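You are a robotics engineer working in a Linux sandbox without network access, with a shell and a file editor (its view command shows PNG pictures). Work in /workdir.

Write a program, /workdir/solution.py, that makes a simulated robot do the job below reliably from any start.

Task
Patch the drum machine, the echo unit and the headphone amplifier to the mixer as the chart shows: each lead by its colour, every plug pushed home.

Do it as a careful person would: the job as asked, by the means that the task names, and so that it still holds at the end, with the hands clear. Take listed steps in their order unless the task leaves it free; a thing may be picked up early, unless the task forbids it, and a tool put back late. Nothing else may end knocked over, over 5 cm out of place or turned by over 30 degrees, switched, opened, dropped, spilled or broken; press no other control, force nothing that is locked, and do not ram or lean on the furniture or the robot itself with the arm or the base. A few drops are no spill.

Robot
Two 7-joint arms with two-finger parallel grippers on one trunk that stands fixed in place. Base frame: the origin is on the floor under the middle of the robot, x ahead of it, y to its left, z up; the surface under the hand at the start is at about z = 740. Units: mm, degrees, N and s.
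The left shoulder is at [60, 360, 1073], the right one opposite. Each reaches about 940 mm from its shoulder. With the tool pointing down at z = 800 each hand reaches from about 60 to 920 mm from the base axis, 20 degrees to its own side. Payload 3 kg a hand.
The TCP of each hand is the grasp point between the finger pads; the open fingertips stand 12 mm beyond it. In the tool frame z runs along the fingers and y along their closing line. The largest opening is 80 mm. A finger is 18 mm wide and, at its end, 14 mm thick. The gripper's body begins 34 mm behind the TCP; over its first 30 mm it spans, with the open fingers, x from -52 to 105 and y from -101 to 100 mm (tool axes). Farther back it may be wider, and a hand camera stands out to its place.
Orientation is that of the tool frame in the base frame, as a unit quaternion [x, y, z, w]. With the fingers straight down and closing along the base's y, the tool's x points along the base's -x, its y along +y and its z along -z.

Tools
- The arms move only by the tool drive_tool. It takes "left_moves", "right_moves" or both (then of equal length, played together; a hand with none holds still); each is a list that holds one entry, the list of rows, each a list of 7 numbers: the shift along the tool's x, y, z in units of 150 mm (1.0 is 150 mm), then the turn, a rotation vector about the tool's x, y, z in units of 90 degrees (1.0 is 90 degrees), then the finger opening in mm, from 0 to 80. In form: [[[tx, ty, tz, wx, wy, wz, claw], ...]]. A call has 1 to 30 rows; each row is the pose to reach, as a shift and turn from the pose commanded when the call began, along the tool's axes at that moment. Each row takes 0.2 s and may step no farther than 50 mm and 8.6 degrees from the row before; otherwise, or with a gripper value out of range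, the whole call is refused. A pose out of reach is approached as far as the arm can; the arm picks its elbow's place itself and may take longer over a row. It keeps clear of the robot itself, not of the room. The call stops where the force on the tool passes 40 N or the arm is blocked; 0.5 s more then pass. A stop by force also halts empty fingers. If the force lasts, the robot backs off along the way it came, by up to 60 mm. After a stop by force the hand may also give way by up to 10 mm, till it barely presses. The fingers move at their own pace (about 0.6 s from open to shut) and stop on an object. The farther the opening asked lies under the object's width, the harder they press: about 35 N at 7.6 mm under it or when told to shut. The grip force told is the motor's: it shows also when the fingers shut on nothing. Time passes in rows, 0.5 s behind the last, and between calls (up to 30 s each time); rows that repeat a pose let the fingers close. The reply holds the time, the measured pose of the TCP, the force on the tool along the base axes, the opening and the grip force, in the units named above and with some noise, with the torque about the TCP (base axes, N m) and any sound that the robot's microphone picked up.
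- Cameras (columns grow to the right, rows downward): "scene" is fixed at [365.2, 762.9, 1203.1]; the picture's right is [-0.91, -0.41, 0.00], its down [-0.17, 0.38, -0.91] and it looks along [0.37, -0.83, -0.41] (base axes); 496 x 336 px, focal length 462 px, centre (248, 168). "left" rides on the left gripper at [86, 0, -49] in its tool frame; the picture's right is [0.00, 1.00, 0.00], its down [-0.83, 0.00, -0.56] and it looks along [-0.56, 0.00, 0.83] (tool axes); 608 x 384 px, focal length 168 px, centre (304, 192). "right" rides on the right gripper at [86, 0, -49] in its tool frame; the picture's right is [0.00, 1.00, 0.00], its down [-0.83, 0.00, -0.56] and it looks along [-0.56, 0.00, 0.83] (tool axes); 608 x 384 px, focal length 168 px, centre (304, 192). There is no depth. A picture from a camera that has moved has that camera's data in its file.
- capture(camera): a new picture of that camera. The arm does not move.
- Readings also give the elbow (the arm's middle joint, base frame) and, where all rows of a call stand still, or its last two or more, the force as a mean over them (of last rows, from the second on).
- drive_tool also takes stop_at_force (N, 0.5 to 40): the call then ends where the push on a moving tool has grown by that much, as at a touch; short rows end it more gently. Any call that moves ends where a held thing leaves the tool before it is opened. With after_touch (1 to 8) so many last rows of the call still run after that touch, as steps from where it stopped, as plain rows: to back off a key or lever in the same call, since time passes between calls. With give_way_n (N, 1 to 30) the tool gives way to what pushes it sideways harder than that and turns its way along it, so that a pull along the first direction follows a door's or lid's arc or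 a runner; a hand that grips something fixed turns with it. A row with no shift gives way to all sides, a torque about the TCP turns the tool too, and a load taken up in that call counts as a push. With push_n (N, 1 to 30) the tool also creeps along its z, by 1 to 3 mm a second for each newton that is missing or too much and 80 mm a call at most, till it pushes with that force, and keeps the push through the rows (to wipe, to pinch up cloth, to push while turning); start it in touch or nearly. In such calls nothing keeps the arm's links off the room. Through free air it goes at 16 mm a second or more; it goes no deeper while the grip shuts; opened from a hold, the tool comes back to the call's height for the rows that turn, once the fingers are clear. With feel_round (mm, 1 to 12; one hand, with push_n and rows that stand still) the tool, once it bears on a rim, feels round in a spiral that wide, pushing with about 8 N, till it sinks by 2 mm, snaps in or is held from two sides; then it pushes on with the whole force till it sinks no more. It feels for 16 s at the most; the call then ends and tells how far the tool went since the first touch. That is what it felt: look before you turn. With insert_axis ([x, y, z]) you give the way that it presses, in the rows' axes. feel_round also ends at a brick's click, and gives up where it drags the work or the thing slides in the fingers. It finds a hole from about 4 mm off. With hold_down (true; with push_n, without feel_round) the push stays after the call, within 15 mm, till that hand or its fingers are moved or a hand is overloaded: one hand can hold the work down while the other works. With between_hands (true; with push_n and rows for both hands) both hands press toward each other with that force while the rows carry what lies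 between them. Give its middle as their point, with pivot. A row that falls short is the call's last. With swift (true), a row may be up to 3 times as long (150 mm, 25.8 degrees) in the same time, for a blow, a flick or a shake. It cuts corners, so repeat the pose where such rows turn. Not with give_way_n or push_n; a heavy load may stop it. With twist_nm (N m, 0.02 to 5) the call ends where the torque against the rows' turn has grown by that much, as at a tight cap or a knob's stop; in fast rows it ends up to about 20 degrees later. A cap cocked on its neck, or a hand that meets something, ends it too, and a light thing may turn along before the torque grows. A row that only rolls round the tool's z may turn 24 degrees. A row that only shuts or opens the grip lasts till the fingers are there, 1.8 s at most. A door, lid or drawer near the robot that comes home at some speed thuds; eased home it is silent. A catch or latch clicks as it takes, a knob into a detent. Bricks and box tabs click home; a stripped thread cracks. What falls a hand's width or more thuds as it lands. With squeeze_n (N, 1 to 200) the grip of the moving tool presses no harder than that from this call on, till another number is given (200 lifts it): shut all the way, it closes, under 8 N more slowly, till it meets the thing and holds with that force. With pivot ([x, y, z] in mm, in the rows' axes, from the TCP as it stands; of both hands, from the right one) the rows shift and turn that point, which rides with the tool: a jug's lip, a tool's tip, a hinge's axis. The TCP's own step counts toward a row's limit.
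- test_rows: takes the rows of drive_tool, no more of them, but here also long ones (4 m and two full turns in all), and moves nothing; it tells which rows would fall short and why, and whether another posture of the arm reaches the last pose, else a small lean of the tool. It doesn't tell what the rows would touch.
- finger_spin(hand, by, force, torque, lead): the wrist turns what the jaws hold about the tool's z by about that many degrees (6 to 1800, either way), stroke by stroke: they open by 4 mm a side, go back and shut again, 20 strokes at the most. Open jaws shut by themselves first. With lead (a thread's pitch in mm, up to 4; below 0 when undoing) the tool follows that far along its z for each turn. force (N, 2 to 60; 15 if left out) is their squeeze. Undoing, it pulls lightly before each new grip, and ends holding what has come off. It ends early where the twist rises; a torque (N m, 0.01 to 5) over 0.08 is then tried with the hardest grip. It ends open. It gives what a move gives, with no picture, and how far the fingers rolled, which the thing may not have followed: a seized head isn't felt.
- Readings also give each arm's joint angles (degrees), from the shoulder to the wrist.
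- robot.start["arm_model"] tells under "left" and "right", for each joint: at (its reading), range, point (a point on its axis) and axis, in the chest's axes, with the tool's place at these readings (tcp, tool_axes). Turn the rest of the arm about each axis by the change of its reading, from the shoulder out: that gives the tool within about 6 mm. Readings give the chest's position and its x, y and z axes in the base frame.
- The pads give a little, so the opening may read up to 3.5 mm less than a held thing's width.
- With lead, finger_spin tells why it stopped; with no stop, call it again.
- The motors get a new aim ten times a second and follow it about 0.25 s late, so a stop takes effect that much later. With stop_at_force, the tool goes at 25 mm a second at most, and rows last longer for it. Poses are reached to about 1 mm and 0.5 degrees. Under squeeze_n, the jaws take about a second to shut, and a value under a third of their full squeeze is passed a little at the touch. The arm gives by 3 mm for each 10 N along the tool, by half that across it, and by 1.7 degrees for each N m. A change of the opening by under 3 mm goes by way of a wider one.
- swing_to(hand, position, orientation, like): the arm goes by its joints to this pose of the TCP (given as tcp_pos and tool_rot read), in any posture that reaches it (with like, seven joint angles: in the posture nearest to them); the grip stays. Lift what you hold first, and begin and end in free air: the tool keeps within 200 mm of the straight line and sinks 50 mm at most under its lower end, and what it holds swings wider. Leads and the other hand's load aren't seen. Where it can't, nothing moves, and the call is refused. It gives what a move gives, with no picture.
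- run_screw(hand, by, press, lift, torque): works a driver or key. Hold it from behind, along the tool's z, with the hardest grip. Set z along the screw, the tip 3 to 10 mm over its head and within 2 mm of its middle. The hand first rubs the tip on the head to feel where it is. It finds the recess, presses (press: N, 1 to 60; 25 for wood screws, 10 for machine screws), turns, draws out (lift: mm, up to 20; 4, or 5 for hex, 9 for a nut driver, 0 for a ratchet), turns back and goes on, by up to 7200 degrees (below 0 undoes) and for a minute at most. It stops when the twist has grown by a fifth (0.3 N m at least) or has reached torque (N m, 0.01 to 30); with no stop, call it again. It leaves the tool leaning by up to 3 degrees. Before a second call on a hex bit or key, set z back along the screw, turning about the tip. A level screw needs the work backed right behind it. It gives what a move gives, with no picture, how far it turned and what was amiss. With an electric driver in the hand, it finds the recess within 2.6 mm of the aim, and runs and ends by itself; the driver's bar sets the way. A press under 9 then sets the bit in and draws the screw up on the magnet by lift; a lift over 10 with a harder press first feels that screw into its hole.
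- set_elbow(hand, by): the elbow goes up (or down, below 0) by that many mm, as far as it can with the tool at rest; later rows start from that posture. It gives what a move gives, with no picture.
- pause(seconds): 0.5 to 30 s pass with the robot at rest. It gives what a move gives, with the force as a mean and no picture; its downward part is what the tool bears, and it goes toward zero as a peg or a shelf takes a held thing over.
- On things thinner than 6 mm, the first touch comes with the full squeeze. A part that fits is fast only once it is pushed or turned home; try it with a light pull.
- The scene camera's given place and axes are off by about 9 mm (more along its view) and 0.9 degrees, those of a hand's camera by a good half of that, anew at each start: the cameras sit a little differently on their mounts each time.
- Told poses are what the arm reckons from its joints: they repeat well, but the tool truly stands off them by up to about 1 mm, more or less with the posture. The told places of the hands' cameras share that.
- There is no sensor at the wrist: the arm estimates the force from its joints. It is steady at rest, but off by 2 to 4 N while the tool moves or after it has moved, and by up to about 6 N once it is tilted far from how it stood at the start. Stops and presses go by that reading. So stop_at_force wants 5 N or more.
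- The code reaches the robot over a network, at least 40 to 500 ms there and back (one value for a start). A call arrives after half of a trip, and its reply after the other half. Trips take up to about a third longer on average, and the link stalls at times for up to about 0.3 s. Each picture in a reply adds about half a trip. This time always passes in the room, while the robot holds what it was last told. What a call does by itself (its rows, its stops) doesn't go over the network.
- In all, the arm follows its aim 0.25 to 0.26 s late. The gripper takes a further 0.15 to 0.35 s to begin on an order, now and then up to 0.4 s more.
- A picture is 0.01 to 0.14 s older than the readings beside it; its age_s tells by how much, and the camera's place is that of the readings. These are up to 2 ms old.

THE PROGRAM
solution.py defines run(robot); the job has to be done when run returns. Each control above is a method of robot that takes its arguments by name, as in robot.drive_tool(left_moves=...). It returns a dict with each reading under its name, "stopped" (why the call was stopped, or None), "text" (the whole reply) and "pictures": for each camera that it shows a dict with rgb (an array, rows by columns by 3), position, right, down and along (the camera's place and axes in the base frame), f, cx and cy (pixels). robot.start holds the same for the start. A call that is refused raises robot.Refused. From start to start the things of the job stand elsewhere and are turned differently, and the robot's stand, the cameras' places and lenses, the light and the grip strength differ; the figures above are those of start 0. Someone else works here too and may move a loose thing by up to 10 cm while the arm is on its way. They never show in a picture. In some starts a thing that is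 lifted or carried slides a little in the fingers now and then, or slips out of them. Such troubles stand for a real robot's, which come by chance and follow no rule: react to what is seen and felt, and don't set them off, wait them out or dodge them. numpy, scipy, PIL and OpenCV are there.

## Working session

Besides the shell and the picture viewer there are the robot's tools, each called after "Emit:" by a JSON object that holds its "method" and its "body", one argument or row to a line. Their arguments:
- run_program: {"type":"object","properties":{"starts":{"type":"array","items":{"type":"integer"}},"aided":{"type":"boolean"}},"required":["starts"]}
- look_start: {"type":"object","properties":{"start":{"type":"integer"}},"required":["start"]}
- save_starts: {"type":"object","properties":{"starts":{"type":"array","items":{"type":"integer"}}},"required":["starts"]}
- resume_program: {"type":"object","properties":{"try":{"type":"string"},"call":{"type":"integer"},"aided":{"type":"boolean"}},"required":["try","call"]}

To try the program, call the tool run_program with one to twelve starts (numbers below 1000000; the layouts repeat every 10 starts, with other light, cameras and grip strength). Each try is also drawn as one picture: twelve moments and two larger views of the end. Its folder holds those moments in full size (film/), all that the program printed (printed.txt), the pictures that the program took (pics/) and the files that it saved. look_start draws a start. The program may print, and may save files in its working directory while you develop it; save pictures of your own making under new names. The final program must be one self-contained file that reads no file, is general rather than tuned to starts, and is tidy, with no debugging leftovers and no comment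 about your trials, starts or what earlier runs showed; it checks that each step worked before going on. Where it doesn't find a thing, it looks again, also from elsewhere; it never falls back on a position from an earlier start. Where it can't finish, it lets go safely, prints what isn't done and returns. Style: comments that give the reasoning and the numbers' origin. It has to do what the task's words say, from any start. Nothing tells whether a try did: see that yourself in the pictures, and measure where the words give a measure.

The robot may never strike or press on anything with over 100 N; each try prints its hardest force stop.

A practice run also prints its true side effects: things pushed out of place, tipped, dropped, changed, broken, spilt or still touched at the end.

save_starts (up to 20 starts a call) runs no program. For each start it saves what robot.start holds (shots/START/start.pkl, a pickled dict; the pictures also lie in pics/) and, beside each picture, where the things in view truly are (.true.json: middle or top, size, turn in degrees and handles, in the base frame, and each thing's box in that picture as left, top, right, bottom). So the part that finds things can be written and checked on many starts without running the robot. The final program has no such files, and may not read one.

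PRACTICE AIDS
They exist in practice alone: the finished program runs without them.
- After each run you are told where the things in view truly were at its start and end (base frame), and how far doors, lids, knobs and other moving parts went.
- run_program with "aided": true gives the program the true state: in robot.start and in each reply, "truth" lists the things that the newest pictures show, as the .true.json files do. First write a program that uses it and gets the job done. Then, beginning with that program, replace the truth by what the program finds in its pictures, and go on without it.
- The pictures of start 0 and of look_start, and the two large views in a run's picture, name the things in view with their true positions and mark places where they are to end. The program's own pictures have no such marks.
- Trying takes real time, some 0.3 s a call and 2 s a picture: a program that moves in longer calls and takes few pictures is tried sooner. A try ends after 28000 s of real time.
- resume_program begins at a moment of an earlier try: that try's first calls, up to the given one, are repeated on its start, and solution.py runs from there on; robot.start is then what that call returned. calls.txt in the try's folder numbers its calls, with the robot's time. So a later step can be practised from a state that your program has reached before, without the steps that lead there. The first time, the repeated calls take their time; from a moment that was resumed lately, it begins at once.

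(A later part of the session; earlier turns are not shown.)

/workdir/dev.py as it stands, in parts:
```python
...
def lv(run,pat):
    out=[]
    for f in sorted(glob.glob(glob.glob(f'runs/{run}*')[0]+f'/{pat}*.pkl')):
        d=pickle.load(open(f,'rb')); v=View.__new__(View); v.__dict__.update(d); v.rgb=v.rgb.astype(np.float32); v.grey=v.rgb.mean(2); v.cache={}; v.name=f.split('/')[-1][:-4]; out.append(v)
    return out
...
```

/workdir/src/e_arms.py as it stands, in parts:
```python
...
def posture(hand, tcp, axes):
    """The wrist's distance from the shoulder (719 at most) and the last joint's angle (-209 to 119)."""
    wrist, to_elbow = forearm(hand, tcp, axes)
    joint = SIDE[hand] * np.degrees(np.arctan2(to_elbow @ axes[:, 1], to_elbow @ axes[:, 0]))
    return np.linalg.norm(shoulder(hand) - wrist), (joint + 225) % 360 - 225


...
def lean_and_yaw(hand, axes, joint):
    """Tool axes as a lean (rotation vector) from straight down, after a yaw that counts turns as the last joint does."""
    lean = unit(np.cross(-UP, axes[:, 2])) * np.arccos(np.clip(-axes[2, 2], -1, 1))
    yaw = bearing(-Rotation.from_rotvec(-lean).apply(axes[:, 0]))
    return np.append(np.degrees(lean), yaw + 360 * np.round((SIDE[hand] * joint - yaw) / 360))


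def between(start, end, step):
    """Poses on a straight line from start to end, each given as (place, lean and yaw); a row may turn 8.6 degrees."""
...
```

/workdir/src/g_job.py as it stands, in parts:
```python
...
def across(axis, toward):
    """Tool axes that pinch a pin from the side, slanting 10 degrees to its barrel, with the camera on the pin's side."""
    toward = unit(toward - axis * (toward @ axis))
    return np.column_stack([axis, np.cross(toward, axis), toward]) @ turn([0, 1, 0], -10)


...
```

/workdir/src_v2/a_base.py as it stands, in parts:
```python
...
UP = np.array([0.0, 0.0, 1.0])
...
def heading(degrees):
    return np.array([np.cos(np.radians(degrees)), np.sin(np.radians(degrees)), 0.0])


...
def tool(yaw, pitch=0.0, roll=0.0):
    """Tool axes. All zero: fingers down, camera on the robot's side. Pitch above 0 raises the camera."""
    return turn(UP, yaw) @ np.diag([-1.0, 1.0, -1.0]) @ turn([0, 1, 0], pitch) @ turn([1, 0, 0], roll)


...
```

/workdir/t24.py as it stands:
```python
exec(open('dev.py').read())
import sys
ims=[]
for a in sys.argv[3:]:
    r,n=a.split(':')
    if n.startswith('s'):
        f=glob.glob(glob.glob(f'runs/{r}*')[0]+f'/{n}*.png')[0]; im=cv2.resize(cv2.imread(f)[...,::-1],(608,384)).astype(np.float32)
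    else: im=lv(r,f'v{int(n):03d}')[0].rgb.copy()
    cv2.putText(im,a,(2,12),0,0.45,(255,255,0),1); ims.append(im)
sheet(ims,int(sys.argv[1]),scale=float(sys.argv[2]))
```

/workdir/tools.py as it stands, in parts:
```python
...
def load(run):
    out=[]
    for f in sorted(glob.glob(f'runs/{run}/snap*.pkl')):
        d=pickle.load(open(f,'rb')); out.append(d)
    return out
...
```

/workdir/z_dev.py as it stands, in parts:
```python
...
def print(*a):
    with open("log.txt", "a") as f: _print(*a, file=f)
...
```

```bash
cd /workdir && sed -n 292,325p src/g_job.py; cat runs/021*/log.txt | cut -c1-220; ls runs/021*/ | head -80
```

```text
        behind = self.room.back() + 45
        rise = [(max(here[0], behind), here[1], max(here[2], DESK + 120)),
                (behind, (here[1] + shown[1]) / 2, max(here[2], shown[2] - 40))]
        arms.follow({hand: [within_reach(hand, p, now) for p in rise] + [(shown, showing)]})
        if not on_barrel(arms.width(hand)):
            raise Trouble("the plug slipped out")
        arms.opening[helper] = 30.0
        arms.follow({helper: [(plug.at(150), holding), (plug.at(80), holding)]})
        plug.middle = arms.pose(hand)[0] + arms.pose(hand)[1] @ held.middle
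        self.mark("shown", hand, helper)
        gap = self.pinch(helper, plug.at(BARREL + 12), holding, plug.axis)
        arms.grip(hand, 40)
        self.mark("vise", hand, helper)
        vise, clear = arms.pose(helper)[0], plug.at(-95) + 110 * UP
        arms.follow({hand: [within_reach(hand, *pose) for pose in (
            (shown - 45 * showing[:, 2], showing), (clear, showing), (clear, from_behind(hand)))]})
        arms.move(helper, vise, turned)
        self.retake(hand, Plug(arms.pose(helper)[0] - (BARREL + 12 + gap) * plug.axis, plug.axis))

    def pinch(self, hand, tcp, axes, axis):
        """Shut on a pin; at tcp the fingers would touch the barrel's face. Returns their likely gap to it."""
        arms, opening = self.arms, self.arms.opening[hand]
        # If the fingers shut on the barrel's edge, the plug sticks out farther than thought.
        for gap in (2.5, 6.0, 10.0):
            arms.move(hand, tcp + gap * axis, axes, step=14)
            arms.settle(hand, tcp + gap * axis, axes)
            if 1.2 < arms.grip(hand, 0) < 6:
                return max(gap - 2, 2.5)
            missed = arms.width(hand) <= 1.2
            arms.grip(hand, opening)
            if missed:
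                break
        raise Trouble("the second hand missed the pin")

== yellow HAT wide=False t=30 c=25 v=0
  plugs [759.6 334.5 746. ] b101 z0.00 s0.96; [822.    7.9 746. ] b-79 z0.00 s0.96; plans 0.6 [759.6 334.5 753.5] [  0.  -0.   0. 101.]; 4.1 [820.5   9.5 757.6] [-18. -10.   0. -70.]; t=38 c=33
  note spares (1.5,) [760.5 333.7 746. ] 0.9342220424604197 [760.5 333.7 753.5]
  [v007_l_behind t=85 c=56 w=28.2 F=[2.3, -0.1, -1.2] M=[-0.24, -0.15, -0.01] q3=19.8]
  [v008_r_behind t=85 c=56 w=2.6 F=[0.4, -3.6, 2.6] M=[-0.11, 0.05, 0.11] q3=25.7]
  [v009_l_retaken t=93 c=65 w=11.4 F=[2.1, -0.4, -2.1] M=[-0.23, -0.06, -0.28] q3=19.8]
  [v010_r_retaken t=93 c=65 w=29.6 F=[0.5, -4.0, 2.7] M=[-0.09, -0.05, 0.19] q3=25.7]
  plugs [ 723.1   48.7 1081.9] b-105 z-1.00 s0.95; plans t=107 c=76
  aim left ('mixer', 'CH 3')
  push [0.2 0.4 6.2] [2.4, 2.3, 0.5] stop  t=135 c=93
  push [-0.5  1.8  0.9] [0.7, 1.3, 0.3] stop SNAP t=145 c=94
  push [-0.3  1.6  0.9] [1.5, 0.8, 0.4] stop  t=147 c=95
the right hand fell short of [ 657. -120. 1041.]
  [v015_l_trouble t=163 c=103 w=20.3 F=[1.4, -1.2, 0.0] M=[0.08, -0.21, -0.03] q3=46.3]
  [v016_r_trouble t=163 c=103 w=2.6 F=[-0.9, -7.9, 2.9] M=[0.27, 0.17, 0.65] q3=-87.3]
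  swing left [-14.   19.7  -0.2  97.9  -0.1  62.6 -14.3] None
  lay_down right yellow
The right hand was held up on its way clear: the right hand fell short of [ 779. -171.  788.]
  ! thud 177.0 112
  swing right [-13.4  19.6  -1.1  98.    0.3  62.5 -14.7] None
== black RIGHT wide=False t=190 c=117 v=16
  plugs [ 881.4 -452.8  746. ] b-84 z0.00 s0.86; plans 5.1 [ 879.9 -449.8  758. ] [-28. -11.   0. 105.]; t=199 c=125
  note spares (1.5,) [ 881.9 -452.8  746. ] 0.9232894952918155 [ 880.3 -449.8  758. ]
  [v023_r_behind t=243 c=147 w=27.8 F=[-0.5, -3.9, 4.5] M=[-0.27, -0.24, -0.14] q3=14.5]
  [v024_l_behind t=243 c=147 w=2.6 F=[0.3, 0.2, -1.3] M=[0.04, -0.36, 0.17] q3=30.5]
  [v025_r_retaken t=251 c=157 w=11.4 F=[0.7, -1.9, 3.9] M=[-0.31, -0.07, 0.03] q3=14.7]
  [v026_l_retaken t=251 c=157 w=30.6 F=[0.4, 0.1, 0.1] M=[0.06, -0.19, 0.16] q3=30.1]
  plugs plans t=266 c=168
  plugs plans t=274 c=173
the hanging black plug is not in sight
  [v031_l_trouble t=274 c=173 w=79.8 F=[0.9, -1.6, -1.9] M=[-0.23, 0.02, -0.04] q3=33.7]
  [v032_r_trouble t=274 c=173 w=11.4 F=[-0.5, -4.0, 3.9] M=[-0.22, -0.31, -0.19] q3=22.7]
  swing left [-14.2  19.7  -0.1  98.1   0.1  62.4 -14.1] None
  lay_down right black
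done
calls.txt
film
film.png
log.txt
pics
printed.txt
room.pkl
s008_behind.png
s010_retaken.png
s012_hover.png
s014_left.png
s016_trouble.png
s024_behind.png
s026_retaken.png
s032_trouble.png
solution.py
state0025.pkl
state0117.pkl
v001_l_scan.pkl
v002_l_scan.pkl
v003_l_scan.pkl
v004_l_scan.pkl
v005_l_take.pkl
v006_l_take.pkl
v007_l_behind.pkl
v008_r_behind.pkl
v009_l_retaken.pkl
v010_r_retaken.pkl
v011_r_catch.pkl
v012_r_catch.pkl
v013_l_aim.pkl
v014_l_aim.pkl
v015_l_trouble.pkl
v016_r_trouble.pkl
v017_r_scan.pkl
v018_r_scan.pkl
v019_r_scan.pkl
v020_r_scan.pkl
v021_r_take.pkl
v022_r_take.pkl
v023_r_behind.pkl
v024_l_behind.pkl
v025_r_retaken.pkl
v026_l_retaken.pkl
v027_l_catch.pkl
v028_l_catch.pkl
v029_l_catch.pkl
v030_l_catch.pkl
v031_l_trouble.pkl
v032_r_trouble.pkl
```

```bash
cd /workdir && python t24.py 3 0.8 021:s008 021:s012 021:s014 021:011 021:012 021:014 021:027 021:028 021:015
```

```text
(no output)
```

View /workdir/v/a.png

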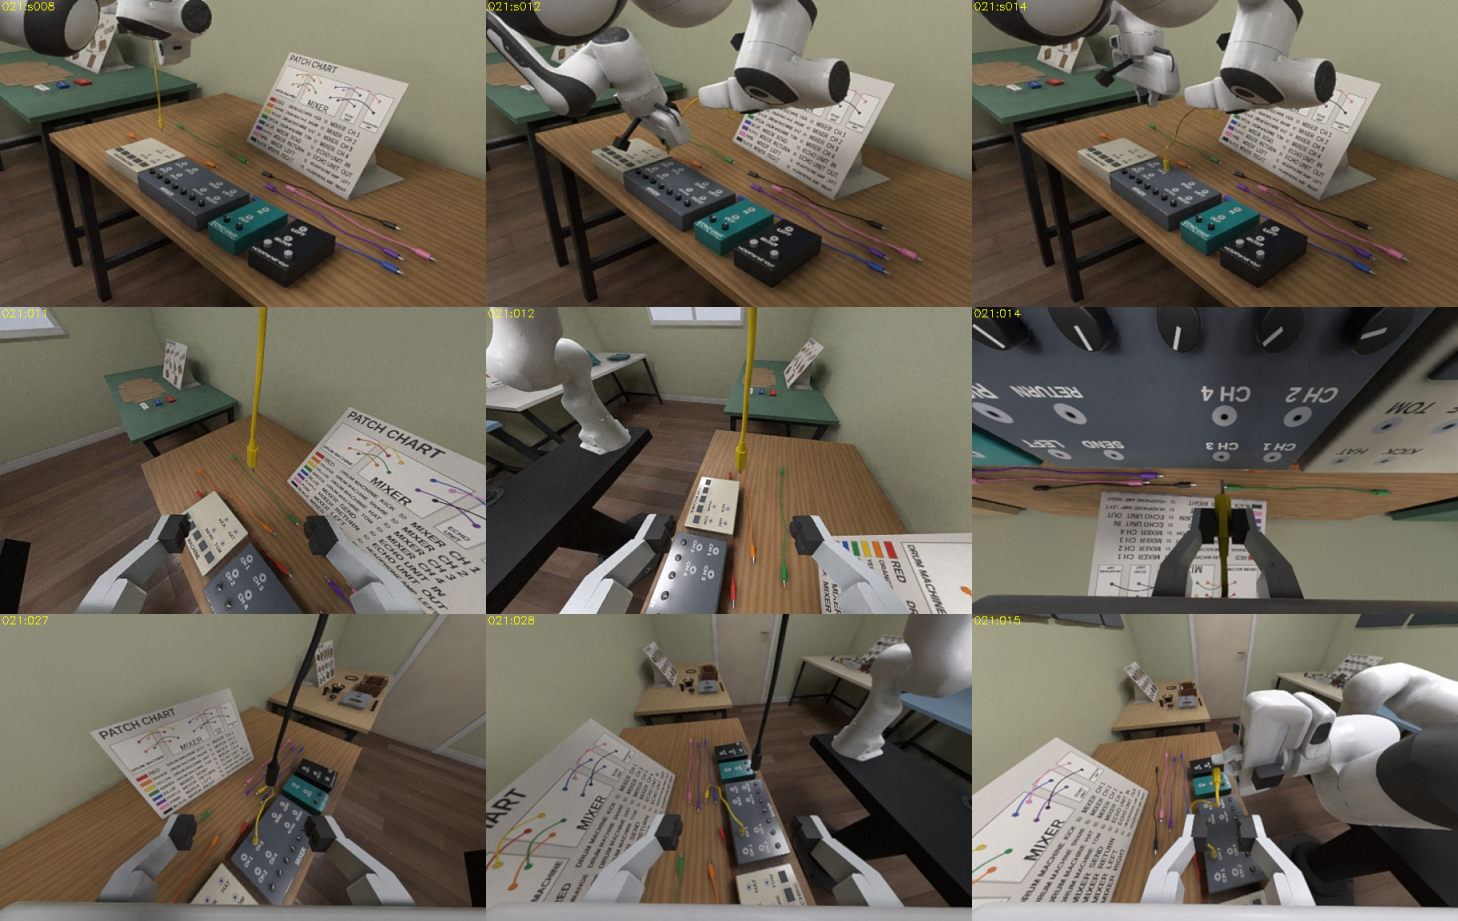

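```bash
cd /workdir && cat > ik.py <<'E'
import pickle
import numpy as np
from scipy.spatial.transform import Rotation
M=pickle.load(open('shots/0/start.pkl','rb'))['arm_model']
CH=np.array([0,0,1073.])
def model(h):
    m=M[h]; J=m['joints'] if 'joints' in m else [m[k] for k in m if isinstance(m[k],dict)]
    return np.array([j['at'] for j in J]),np.array([j['range'] for j in J]),np.array([j['point'] for j in J],float),np.array([j['axis'] for j in J],float),np.array(m['tcp'],float),np.array(m['tool_axes'],float)
MM={h:model(h) for h in M}
def fk(h,q):
    at,rng,P,A,tcp,ax=MM[h]; R=np.eye(3); t=np.zeros(3); ps=[];as_=[]
    for i in range(7):
        p=R@P[i]+t; a=R@A[i]; a=a/np.linalg.norm(a); ps.append(p+CH); as_.append(a)
        Q=Rotation.from_rotvec(a*np.radians(q[i]-at[i])).as_matrix(); R=Q@R; t=Q@(t-p)+p
    return R@tcp+t+CH,R@ax.T,np.array(ps),np.array(as_)
def track(h,q,poses,stay=0.0):
    q=np.array(q,float); rng=MM[h][1]; worst=0; margin=999; out=[]
    for p,r in poses:
        for _ in range(25):
            t,ax,ps,as_=fk(h,q)
            e=np.concatenate([(p-t)/300,Rotation.from_matrix(r@ax.T).as_rotvec()])
            if np.linalg.norm(e)<1e-3: break
            Jm=np.concatenate([np.cross(as_,t-ps)/300,as_],1).T
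            dq=Jm.T@np.linalg.solve(Jm@Jm.T+1e-3*np.eye(6),e)
            q=np.clip(q+np.degrees(np.clip(dq,-.2,.2)),rng[:,0]+2,rng[:,1]-2)
        out.append((q.copy(),np.linalg.norm(e)*300))
    return out
E
python - <<'E'
import pickle
M=pickle.load(open('/workdir/shots/0/start.pkl','rb'))['arm_model']
print(M['right'])
exec(open('/workdir/ik.py').read())
print(fk('right',MM['right'][0])[:2])
E
python - <<'E'
exec(open('/workdir/dev.py').read())
for n in (8,10,11,12,16,27,28):
    v=lv('021',f'v{n:03d}')[0]; print(v.name,v.tcp,v.tool[:,2],v.told['right_joint angles'],v.told['left_joint angles'])
E
```

```text
{'at': [4.42, 6.9, 1.28, 116.94, -0.21, 56.12, 5.84], 'range': [[-164.0, 164.0], [-99.0, 99.0], [-164.0, 164.0], [6.0, 174.0], [-164.0, 164.0], [-33.0, 179.0], [-209.0, 119.0]], 'point': [[60.0, -360.0, 0.0], [60.0, -360.0, 0.0], [97.9, -357.1, 313.7], [179.3, -348.9, 303.8], [542.4, -312.4, 158.5], [542.4, -312.4, 158.5], [630.0, -303.5, 51.5]], 'axis': [[0.0, 0.0, 1.0], [-0.0771, 0.997, 0.0], [0.1198, 0.0093, 0.9928], [-0.0991, 0.9951, 0.0027], [0.8263, 0.0838, -0.5569], [-0.1012, 0.9949, -0.0004], [0.0007, -0.0003, -1.0]], 'slides': [False, False, False, False, False, False, False], 'tcp': [630.1, -303.5, -48.5], 'tool_axes': [[-1.0, 0.0006, -0.0007], [0.0006, 1.0, -0.0003], [0.0007, -0.0003, -1.0]]}
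v008_r_behind [ 744.   174.5 1106.2] [ 0.21  0.96 -0.21] [17.3, 46.6, 25.7, 67.8, 79.0, 34.5, -18.7] [-19.3, 43.3, 19.8, 66.7, 62.8, 98.5, 70.3]
v010_r_retaken [ 744.3  174.1 1105.9] [ 0.21  0.96 -0.21] [17.3, 46.6, 25.7, 67.9, 79.0, 34.5, -18.7] [-17.6, 43.6, 19.8, 72.1, 62.6, 94.2, 65.6]
v011_r_catch [ 665.3  -10.4 1097.6] [ 0.62  0.74 -0.26] [2.1, 13.5, 28.9, 111.6, 131.0, 22.9, 34.7] [-1.9, 33.4, 27.2, 54.9, 65.2, 83.0, 95.8]
v012_r_catch [ 728.5  -29.  1097.6] [-0.17  0.95 -0.26] [-5.7, 38.6, 25.1, 80.0, 63.7, 73.2, 68.2] [-1.9, 33.4, 27.2, 54.9, 65.2, 83.0, 95.8]
v016_r_trouble [ 658.6 -120.2 1043.4] [ 1.   -0.01 -0.07] [105.2, 98.4, -87.3, 117.1, 163.1, 12.5, -159.3] [-20.3, 39.7, 46.3, 89.8, 58.9, 66.3, 65.6]
v027_l_catch [ 665.1   11.1 1096.7] [ 0.63 -0.73 -0.26] [0.5, 32.7, 22.6, 55.1, 67.8, 84.0, 95.2] [-4.8, 14.7, 36.4, 111.2, 132.0, 21.1, 31.9]
v028_l_catch [ 728.7   28.3 1099.2] [-0.17 -0.95 -0.26] [0.5, 32.7, 22.6, 55.1, 67.8, 84.0, 95.2] [-10.3, 40.6, 32.2, 79.6, 59.3, 71.2, 69.3]Traceback (most recent call last):
  File "<stdin>", line 5, in <module>
  File "<string>", line 13, in fk
IndexError: index 0 is out of bounds for axis 0 with size 0
```

```bash
cd /workdir && python - <<'E'
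s=open('ik.py').read()
a=s.index("    m=M[h]; J=");b=s.index("MM={")
s=s[:a]+"    m=M[h]\n    return tuple(np.array(m[k],float) for k in ('at','range','point','axis','tcp','tool_axes'))\n"+s[b:]
open('ik.py','w').write(s)
E
cat > t31.py <<'E'
exec(open('dev.py').read()); exec(open('ik.py').read())
np.set_printoptions(precision=0,suppress=True)
def path(hand,q,corners):
    t,ax,_,_=fk(hand,q)
    stops=[(t,lean_and_yaw(hand,ax,q[6]))]+[(p,lean_and_yaw(hand,r,posture(hand,p,r)[1])) for p,r in corners]
    return [x for a,b in zip(stops,stops[1:]) for x in between(a,b,36)]
def go(hand,q,p,r,name):
    out=track(hand,q,path(hand,q,[(np.array(p,float),r)])); Q=np.array([o[0] for o in out]); rng=MM[hand][1]
    print(f'{name:10s}',np.array(p),out[-1][0],'err %.0f'%max(o[1] for o in out),'margins',np.minimum(Q-rng[:,0],rng[:,1]-Q).min(0), 'rows',len(out))
    return out[-1][0]
if __name__=='__main__':
    s=1;A='right'
    q=np.array([17.3,46.6,25.7,67.9,79.0,34.5,-18.7]); t,ax,_,_=fk(A,q); print(t,ax[:,2],ax[:,0])
    q=go(A,q,t-150*ax[:,2],ax,'back')
    P=np.array([715,48.,1077])
    for b,yaw in ((65,80),(28,70)):
        ax=tool(yaw,-80); eye=P-135*heading(b)-15*UP
        q=go(A,q,eye-ax@[86,0,-49],ax,'look')
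    ax=across(-UP,heading(90)); q=go(A,q,P-20*UP-80*ax[:,2],ax,'pre'); q=go(A,q,P-20*UP,ax,'catch')
    for J in ([690,-10,790],[690,-200,790],[690,95,790]):
        J=np.array(J); q1=go(A,q,J+[50,-135,200],tool(90,-45),'hold'); q1=go(A,q1,J+[-10,-50,220],tool(90,-45),'hand')
    print('left helper')
    A='left'; q0=np.array([-17.3,46.6,25.7,67.9,79.0,34.5,-18.7]); q=np.array([-10.3,40.6,32.2,79.6,59.3,71.2,69.3]); t,ax,_,_=fk(A,q); print(t,ax[:,2],ax[:,0])
    P=np.array([715,-48.,1077]);ax=across(-UP,heading(-90)); q=go(A,q,P-20*UP-80*ax[:,2],ax,'pre'); q=go(A,q,P-20*UP,ax,'catch')
    for J in ([690,-50,790],[690,-250,790],[650,-250,790]):
        J=np.array(J); q1=go(A,q,J+[50,135,200],tool(-90,-45),'hold'); q1=go(A,q1,J+[-10,50,220],tool(-90,-45),'hand')
E
python t31.py
```

```text
[ 744.  174. 1105.] [ 0.  1. -0.] [-1.  0. -0.]
back       [ 713.   30. 1136.] [ -0.  26.  28.  95.  87.  46. -27.] err 0 margins [151.  57. 136.  69.  77.  69. 141.] rows 5
look       [ 669.  -12. 1138.] [  -7.   17.   28.  108.   92.   55. -122.] err 0 margins [157.  74. 136.  66.  72.  80.  87.] rows 12
look       [ 617.   44. 1138.] [  -2.   10.   33.  115.  111.   40. -131.] err 0 margins [159.  85. 131.  59.  53.  73.  78.] rows 3
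pre        [ 715.  -31. 1043.] [  -9.   42.   26.   93.   92.   77. -135.] err 0 margins [155.  57. 132.  61.  57.  81.  74.] rows 5
catch      [ 715.   48. 1057.] [  -3.   45.   29.   87.   95.   70. -134.] err 0 margins [157.  54. 135.  81.  69. 103.  74.] rows 3
hold       [ 740 -145  990] [   3.   32.    6.   91.   49.   60. -108.] err 0 margins [161.  57. 139.  82.  75.  93.  79.] rows 7
hand       [ 680  -60 1010] [   9.   24.   10.  102.   52.   52. -105.] err 0 margins [155.  70. 154.  72. 112.  85. 101.] rows 3
hold       [ 740 -335  990] [ -11.   32.    2.   89.   46.   73. -118.] err 0 margins [153.  57. 138.  79.  73. 103.  77.] rows 11
hand       [ 680 -250 1010] [  -5.   19.    5.  107.   49.   65. -117.] err 0 margins [155.  71. 159.  67. 115.  98.  91.] rows 3
hold       [740 -40 990] [  12.   36.    7.   86.   50.   55. -101.] err 0 margins [152.  57. 138.  80.  74.  88.  79.] rows 7
hand       [ 680   45 1010] [ 19.  30.  10.  93.  51.  47. -97.] err 0 margins [145.  65. 154.  81. 113.  80. 109.] rows 3
left helper
[ 729.   28. 1099.] [-0. -1. -0.] [-0. -0.  1.]
pre        [ 715.   31. 1043.] [ -29.   55.   55.   93.   73.   61. -133.] err 0 margins [135.  44. 109.  75.  91.  94.  59.] rows 23
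catch      [ 715.  -48. 1057.] [ -20.   57.   56.   88.   75.   55. -133.] err 0 margins [138.  42. 108.  82.  89.  88.  76.] rows 3
hold       [740  85 990] [ -9.  37.  29.  90.  35.  50. -98.] err 0 margins [144.  46. 111.  83.  93.  83.  81.] rows 7
hand       [ 680    0 1010] [ -4.  30.  33.  99.  39.  42. -94.] err 0 margins [157.  65. 131.  75. 125.  75. 112.] rows 3
hold       [ 740 -115  990] [ 15.  51.  22.  67.  32.  47. -82.] err 0 margins [148.  45. 111.  61.  93.  76.  81.] rows 7
hand       [ 680 -200 1010] [ 23.  48.  22.  70.  31.  41. -75.] err 0 margins [141.  50. 142.  63. 132.  74. 129.] rows 3
hold       [ 700 -115  990] [ 13.  43.  25.  81.  35.  41. -85.] err 0 margins [147.  45. 111.  75.  92.  72.  80.] rows 7
hand       [ 640 -200 1010] [ 21.  42.  25.  82.  33.  35. -77.] err 0 margins [143.  57. 139.  75. 130.  68. 127.] rows 3
```

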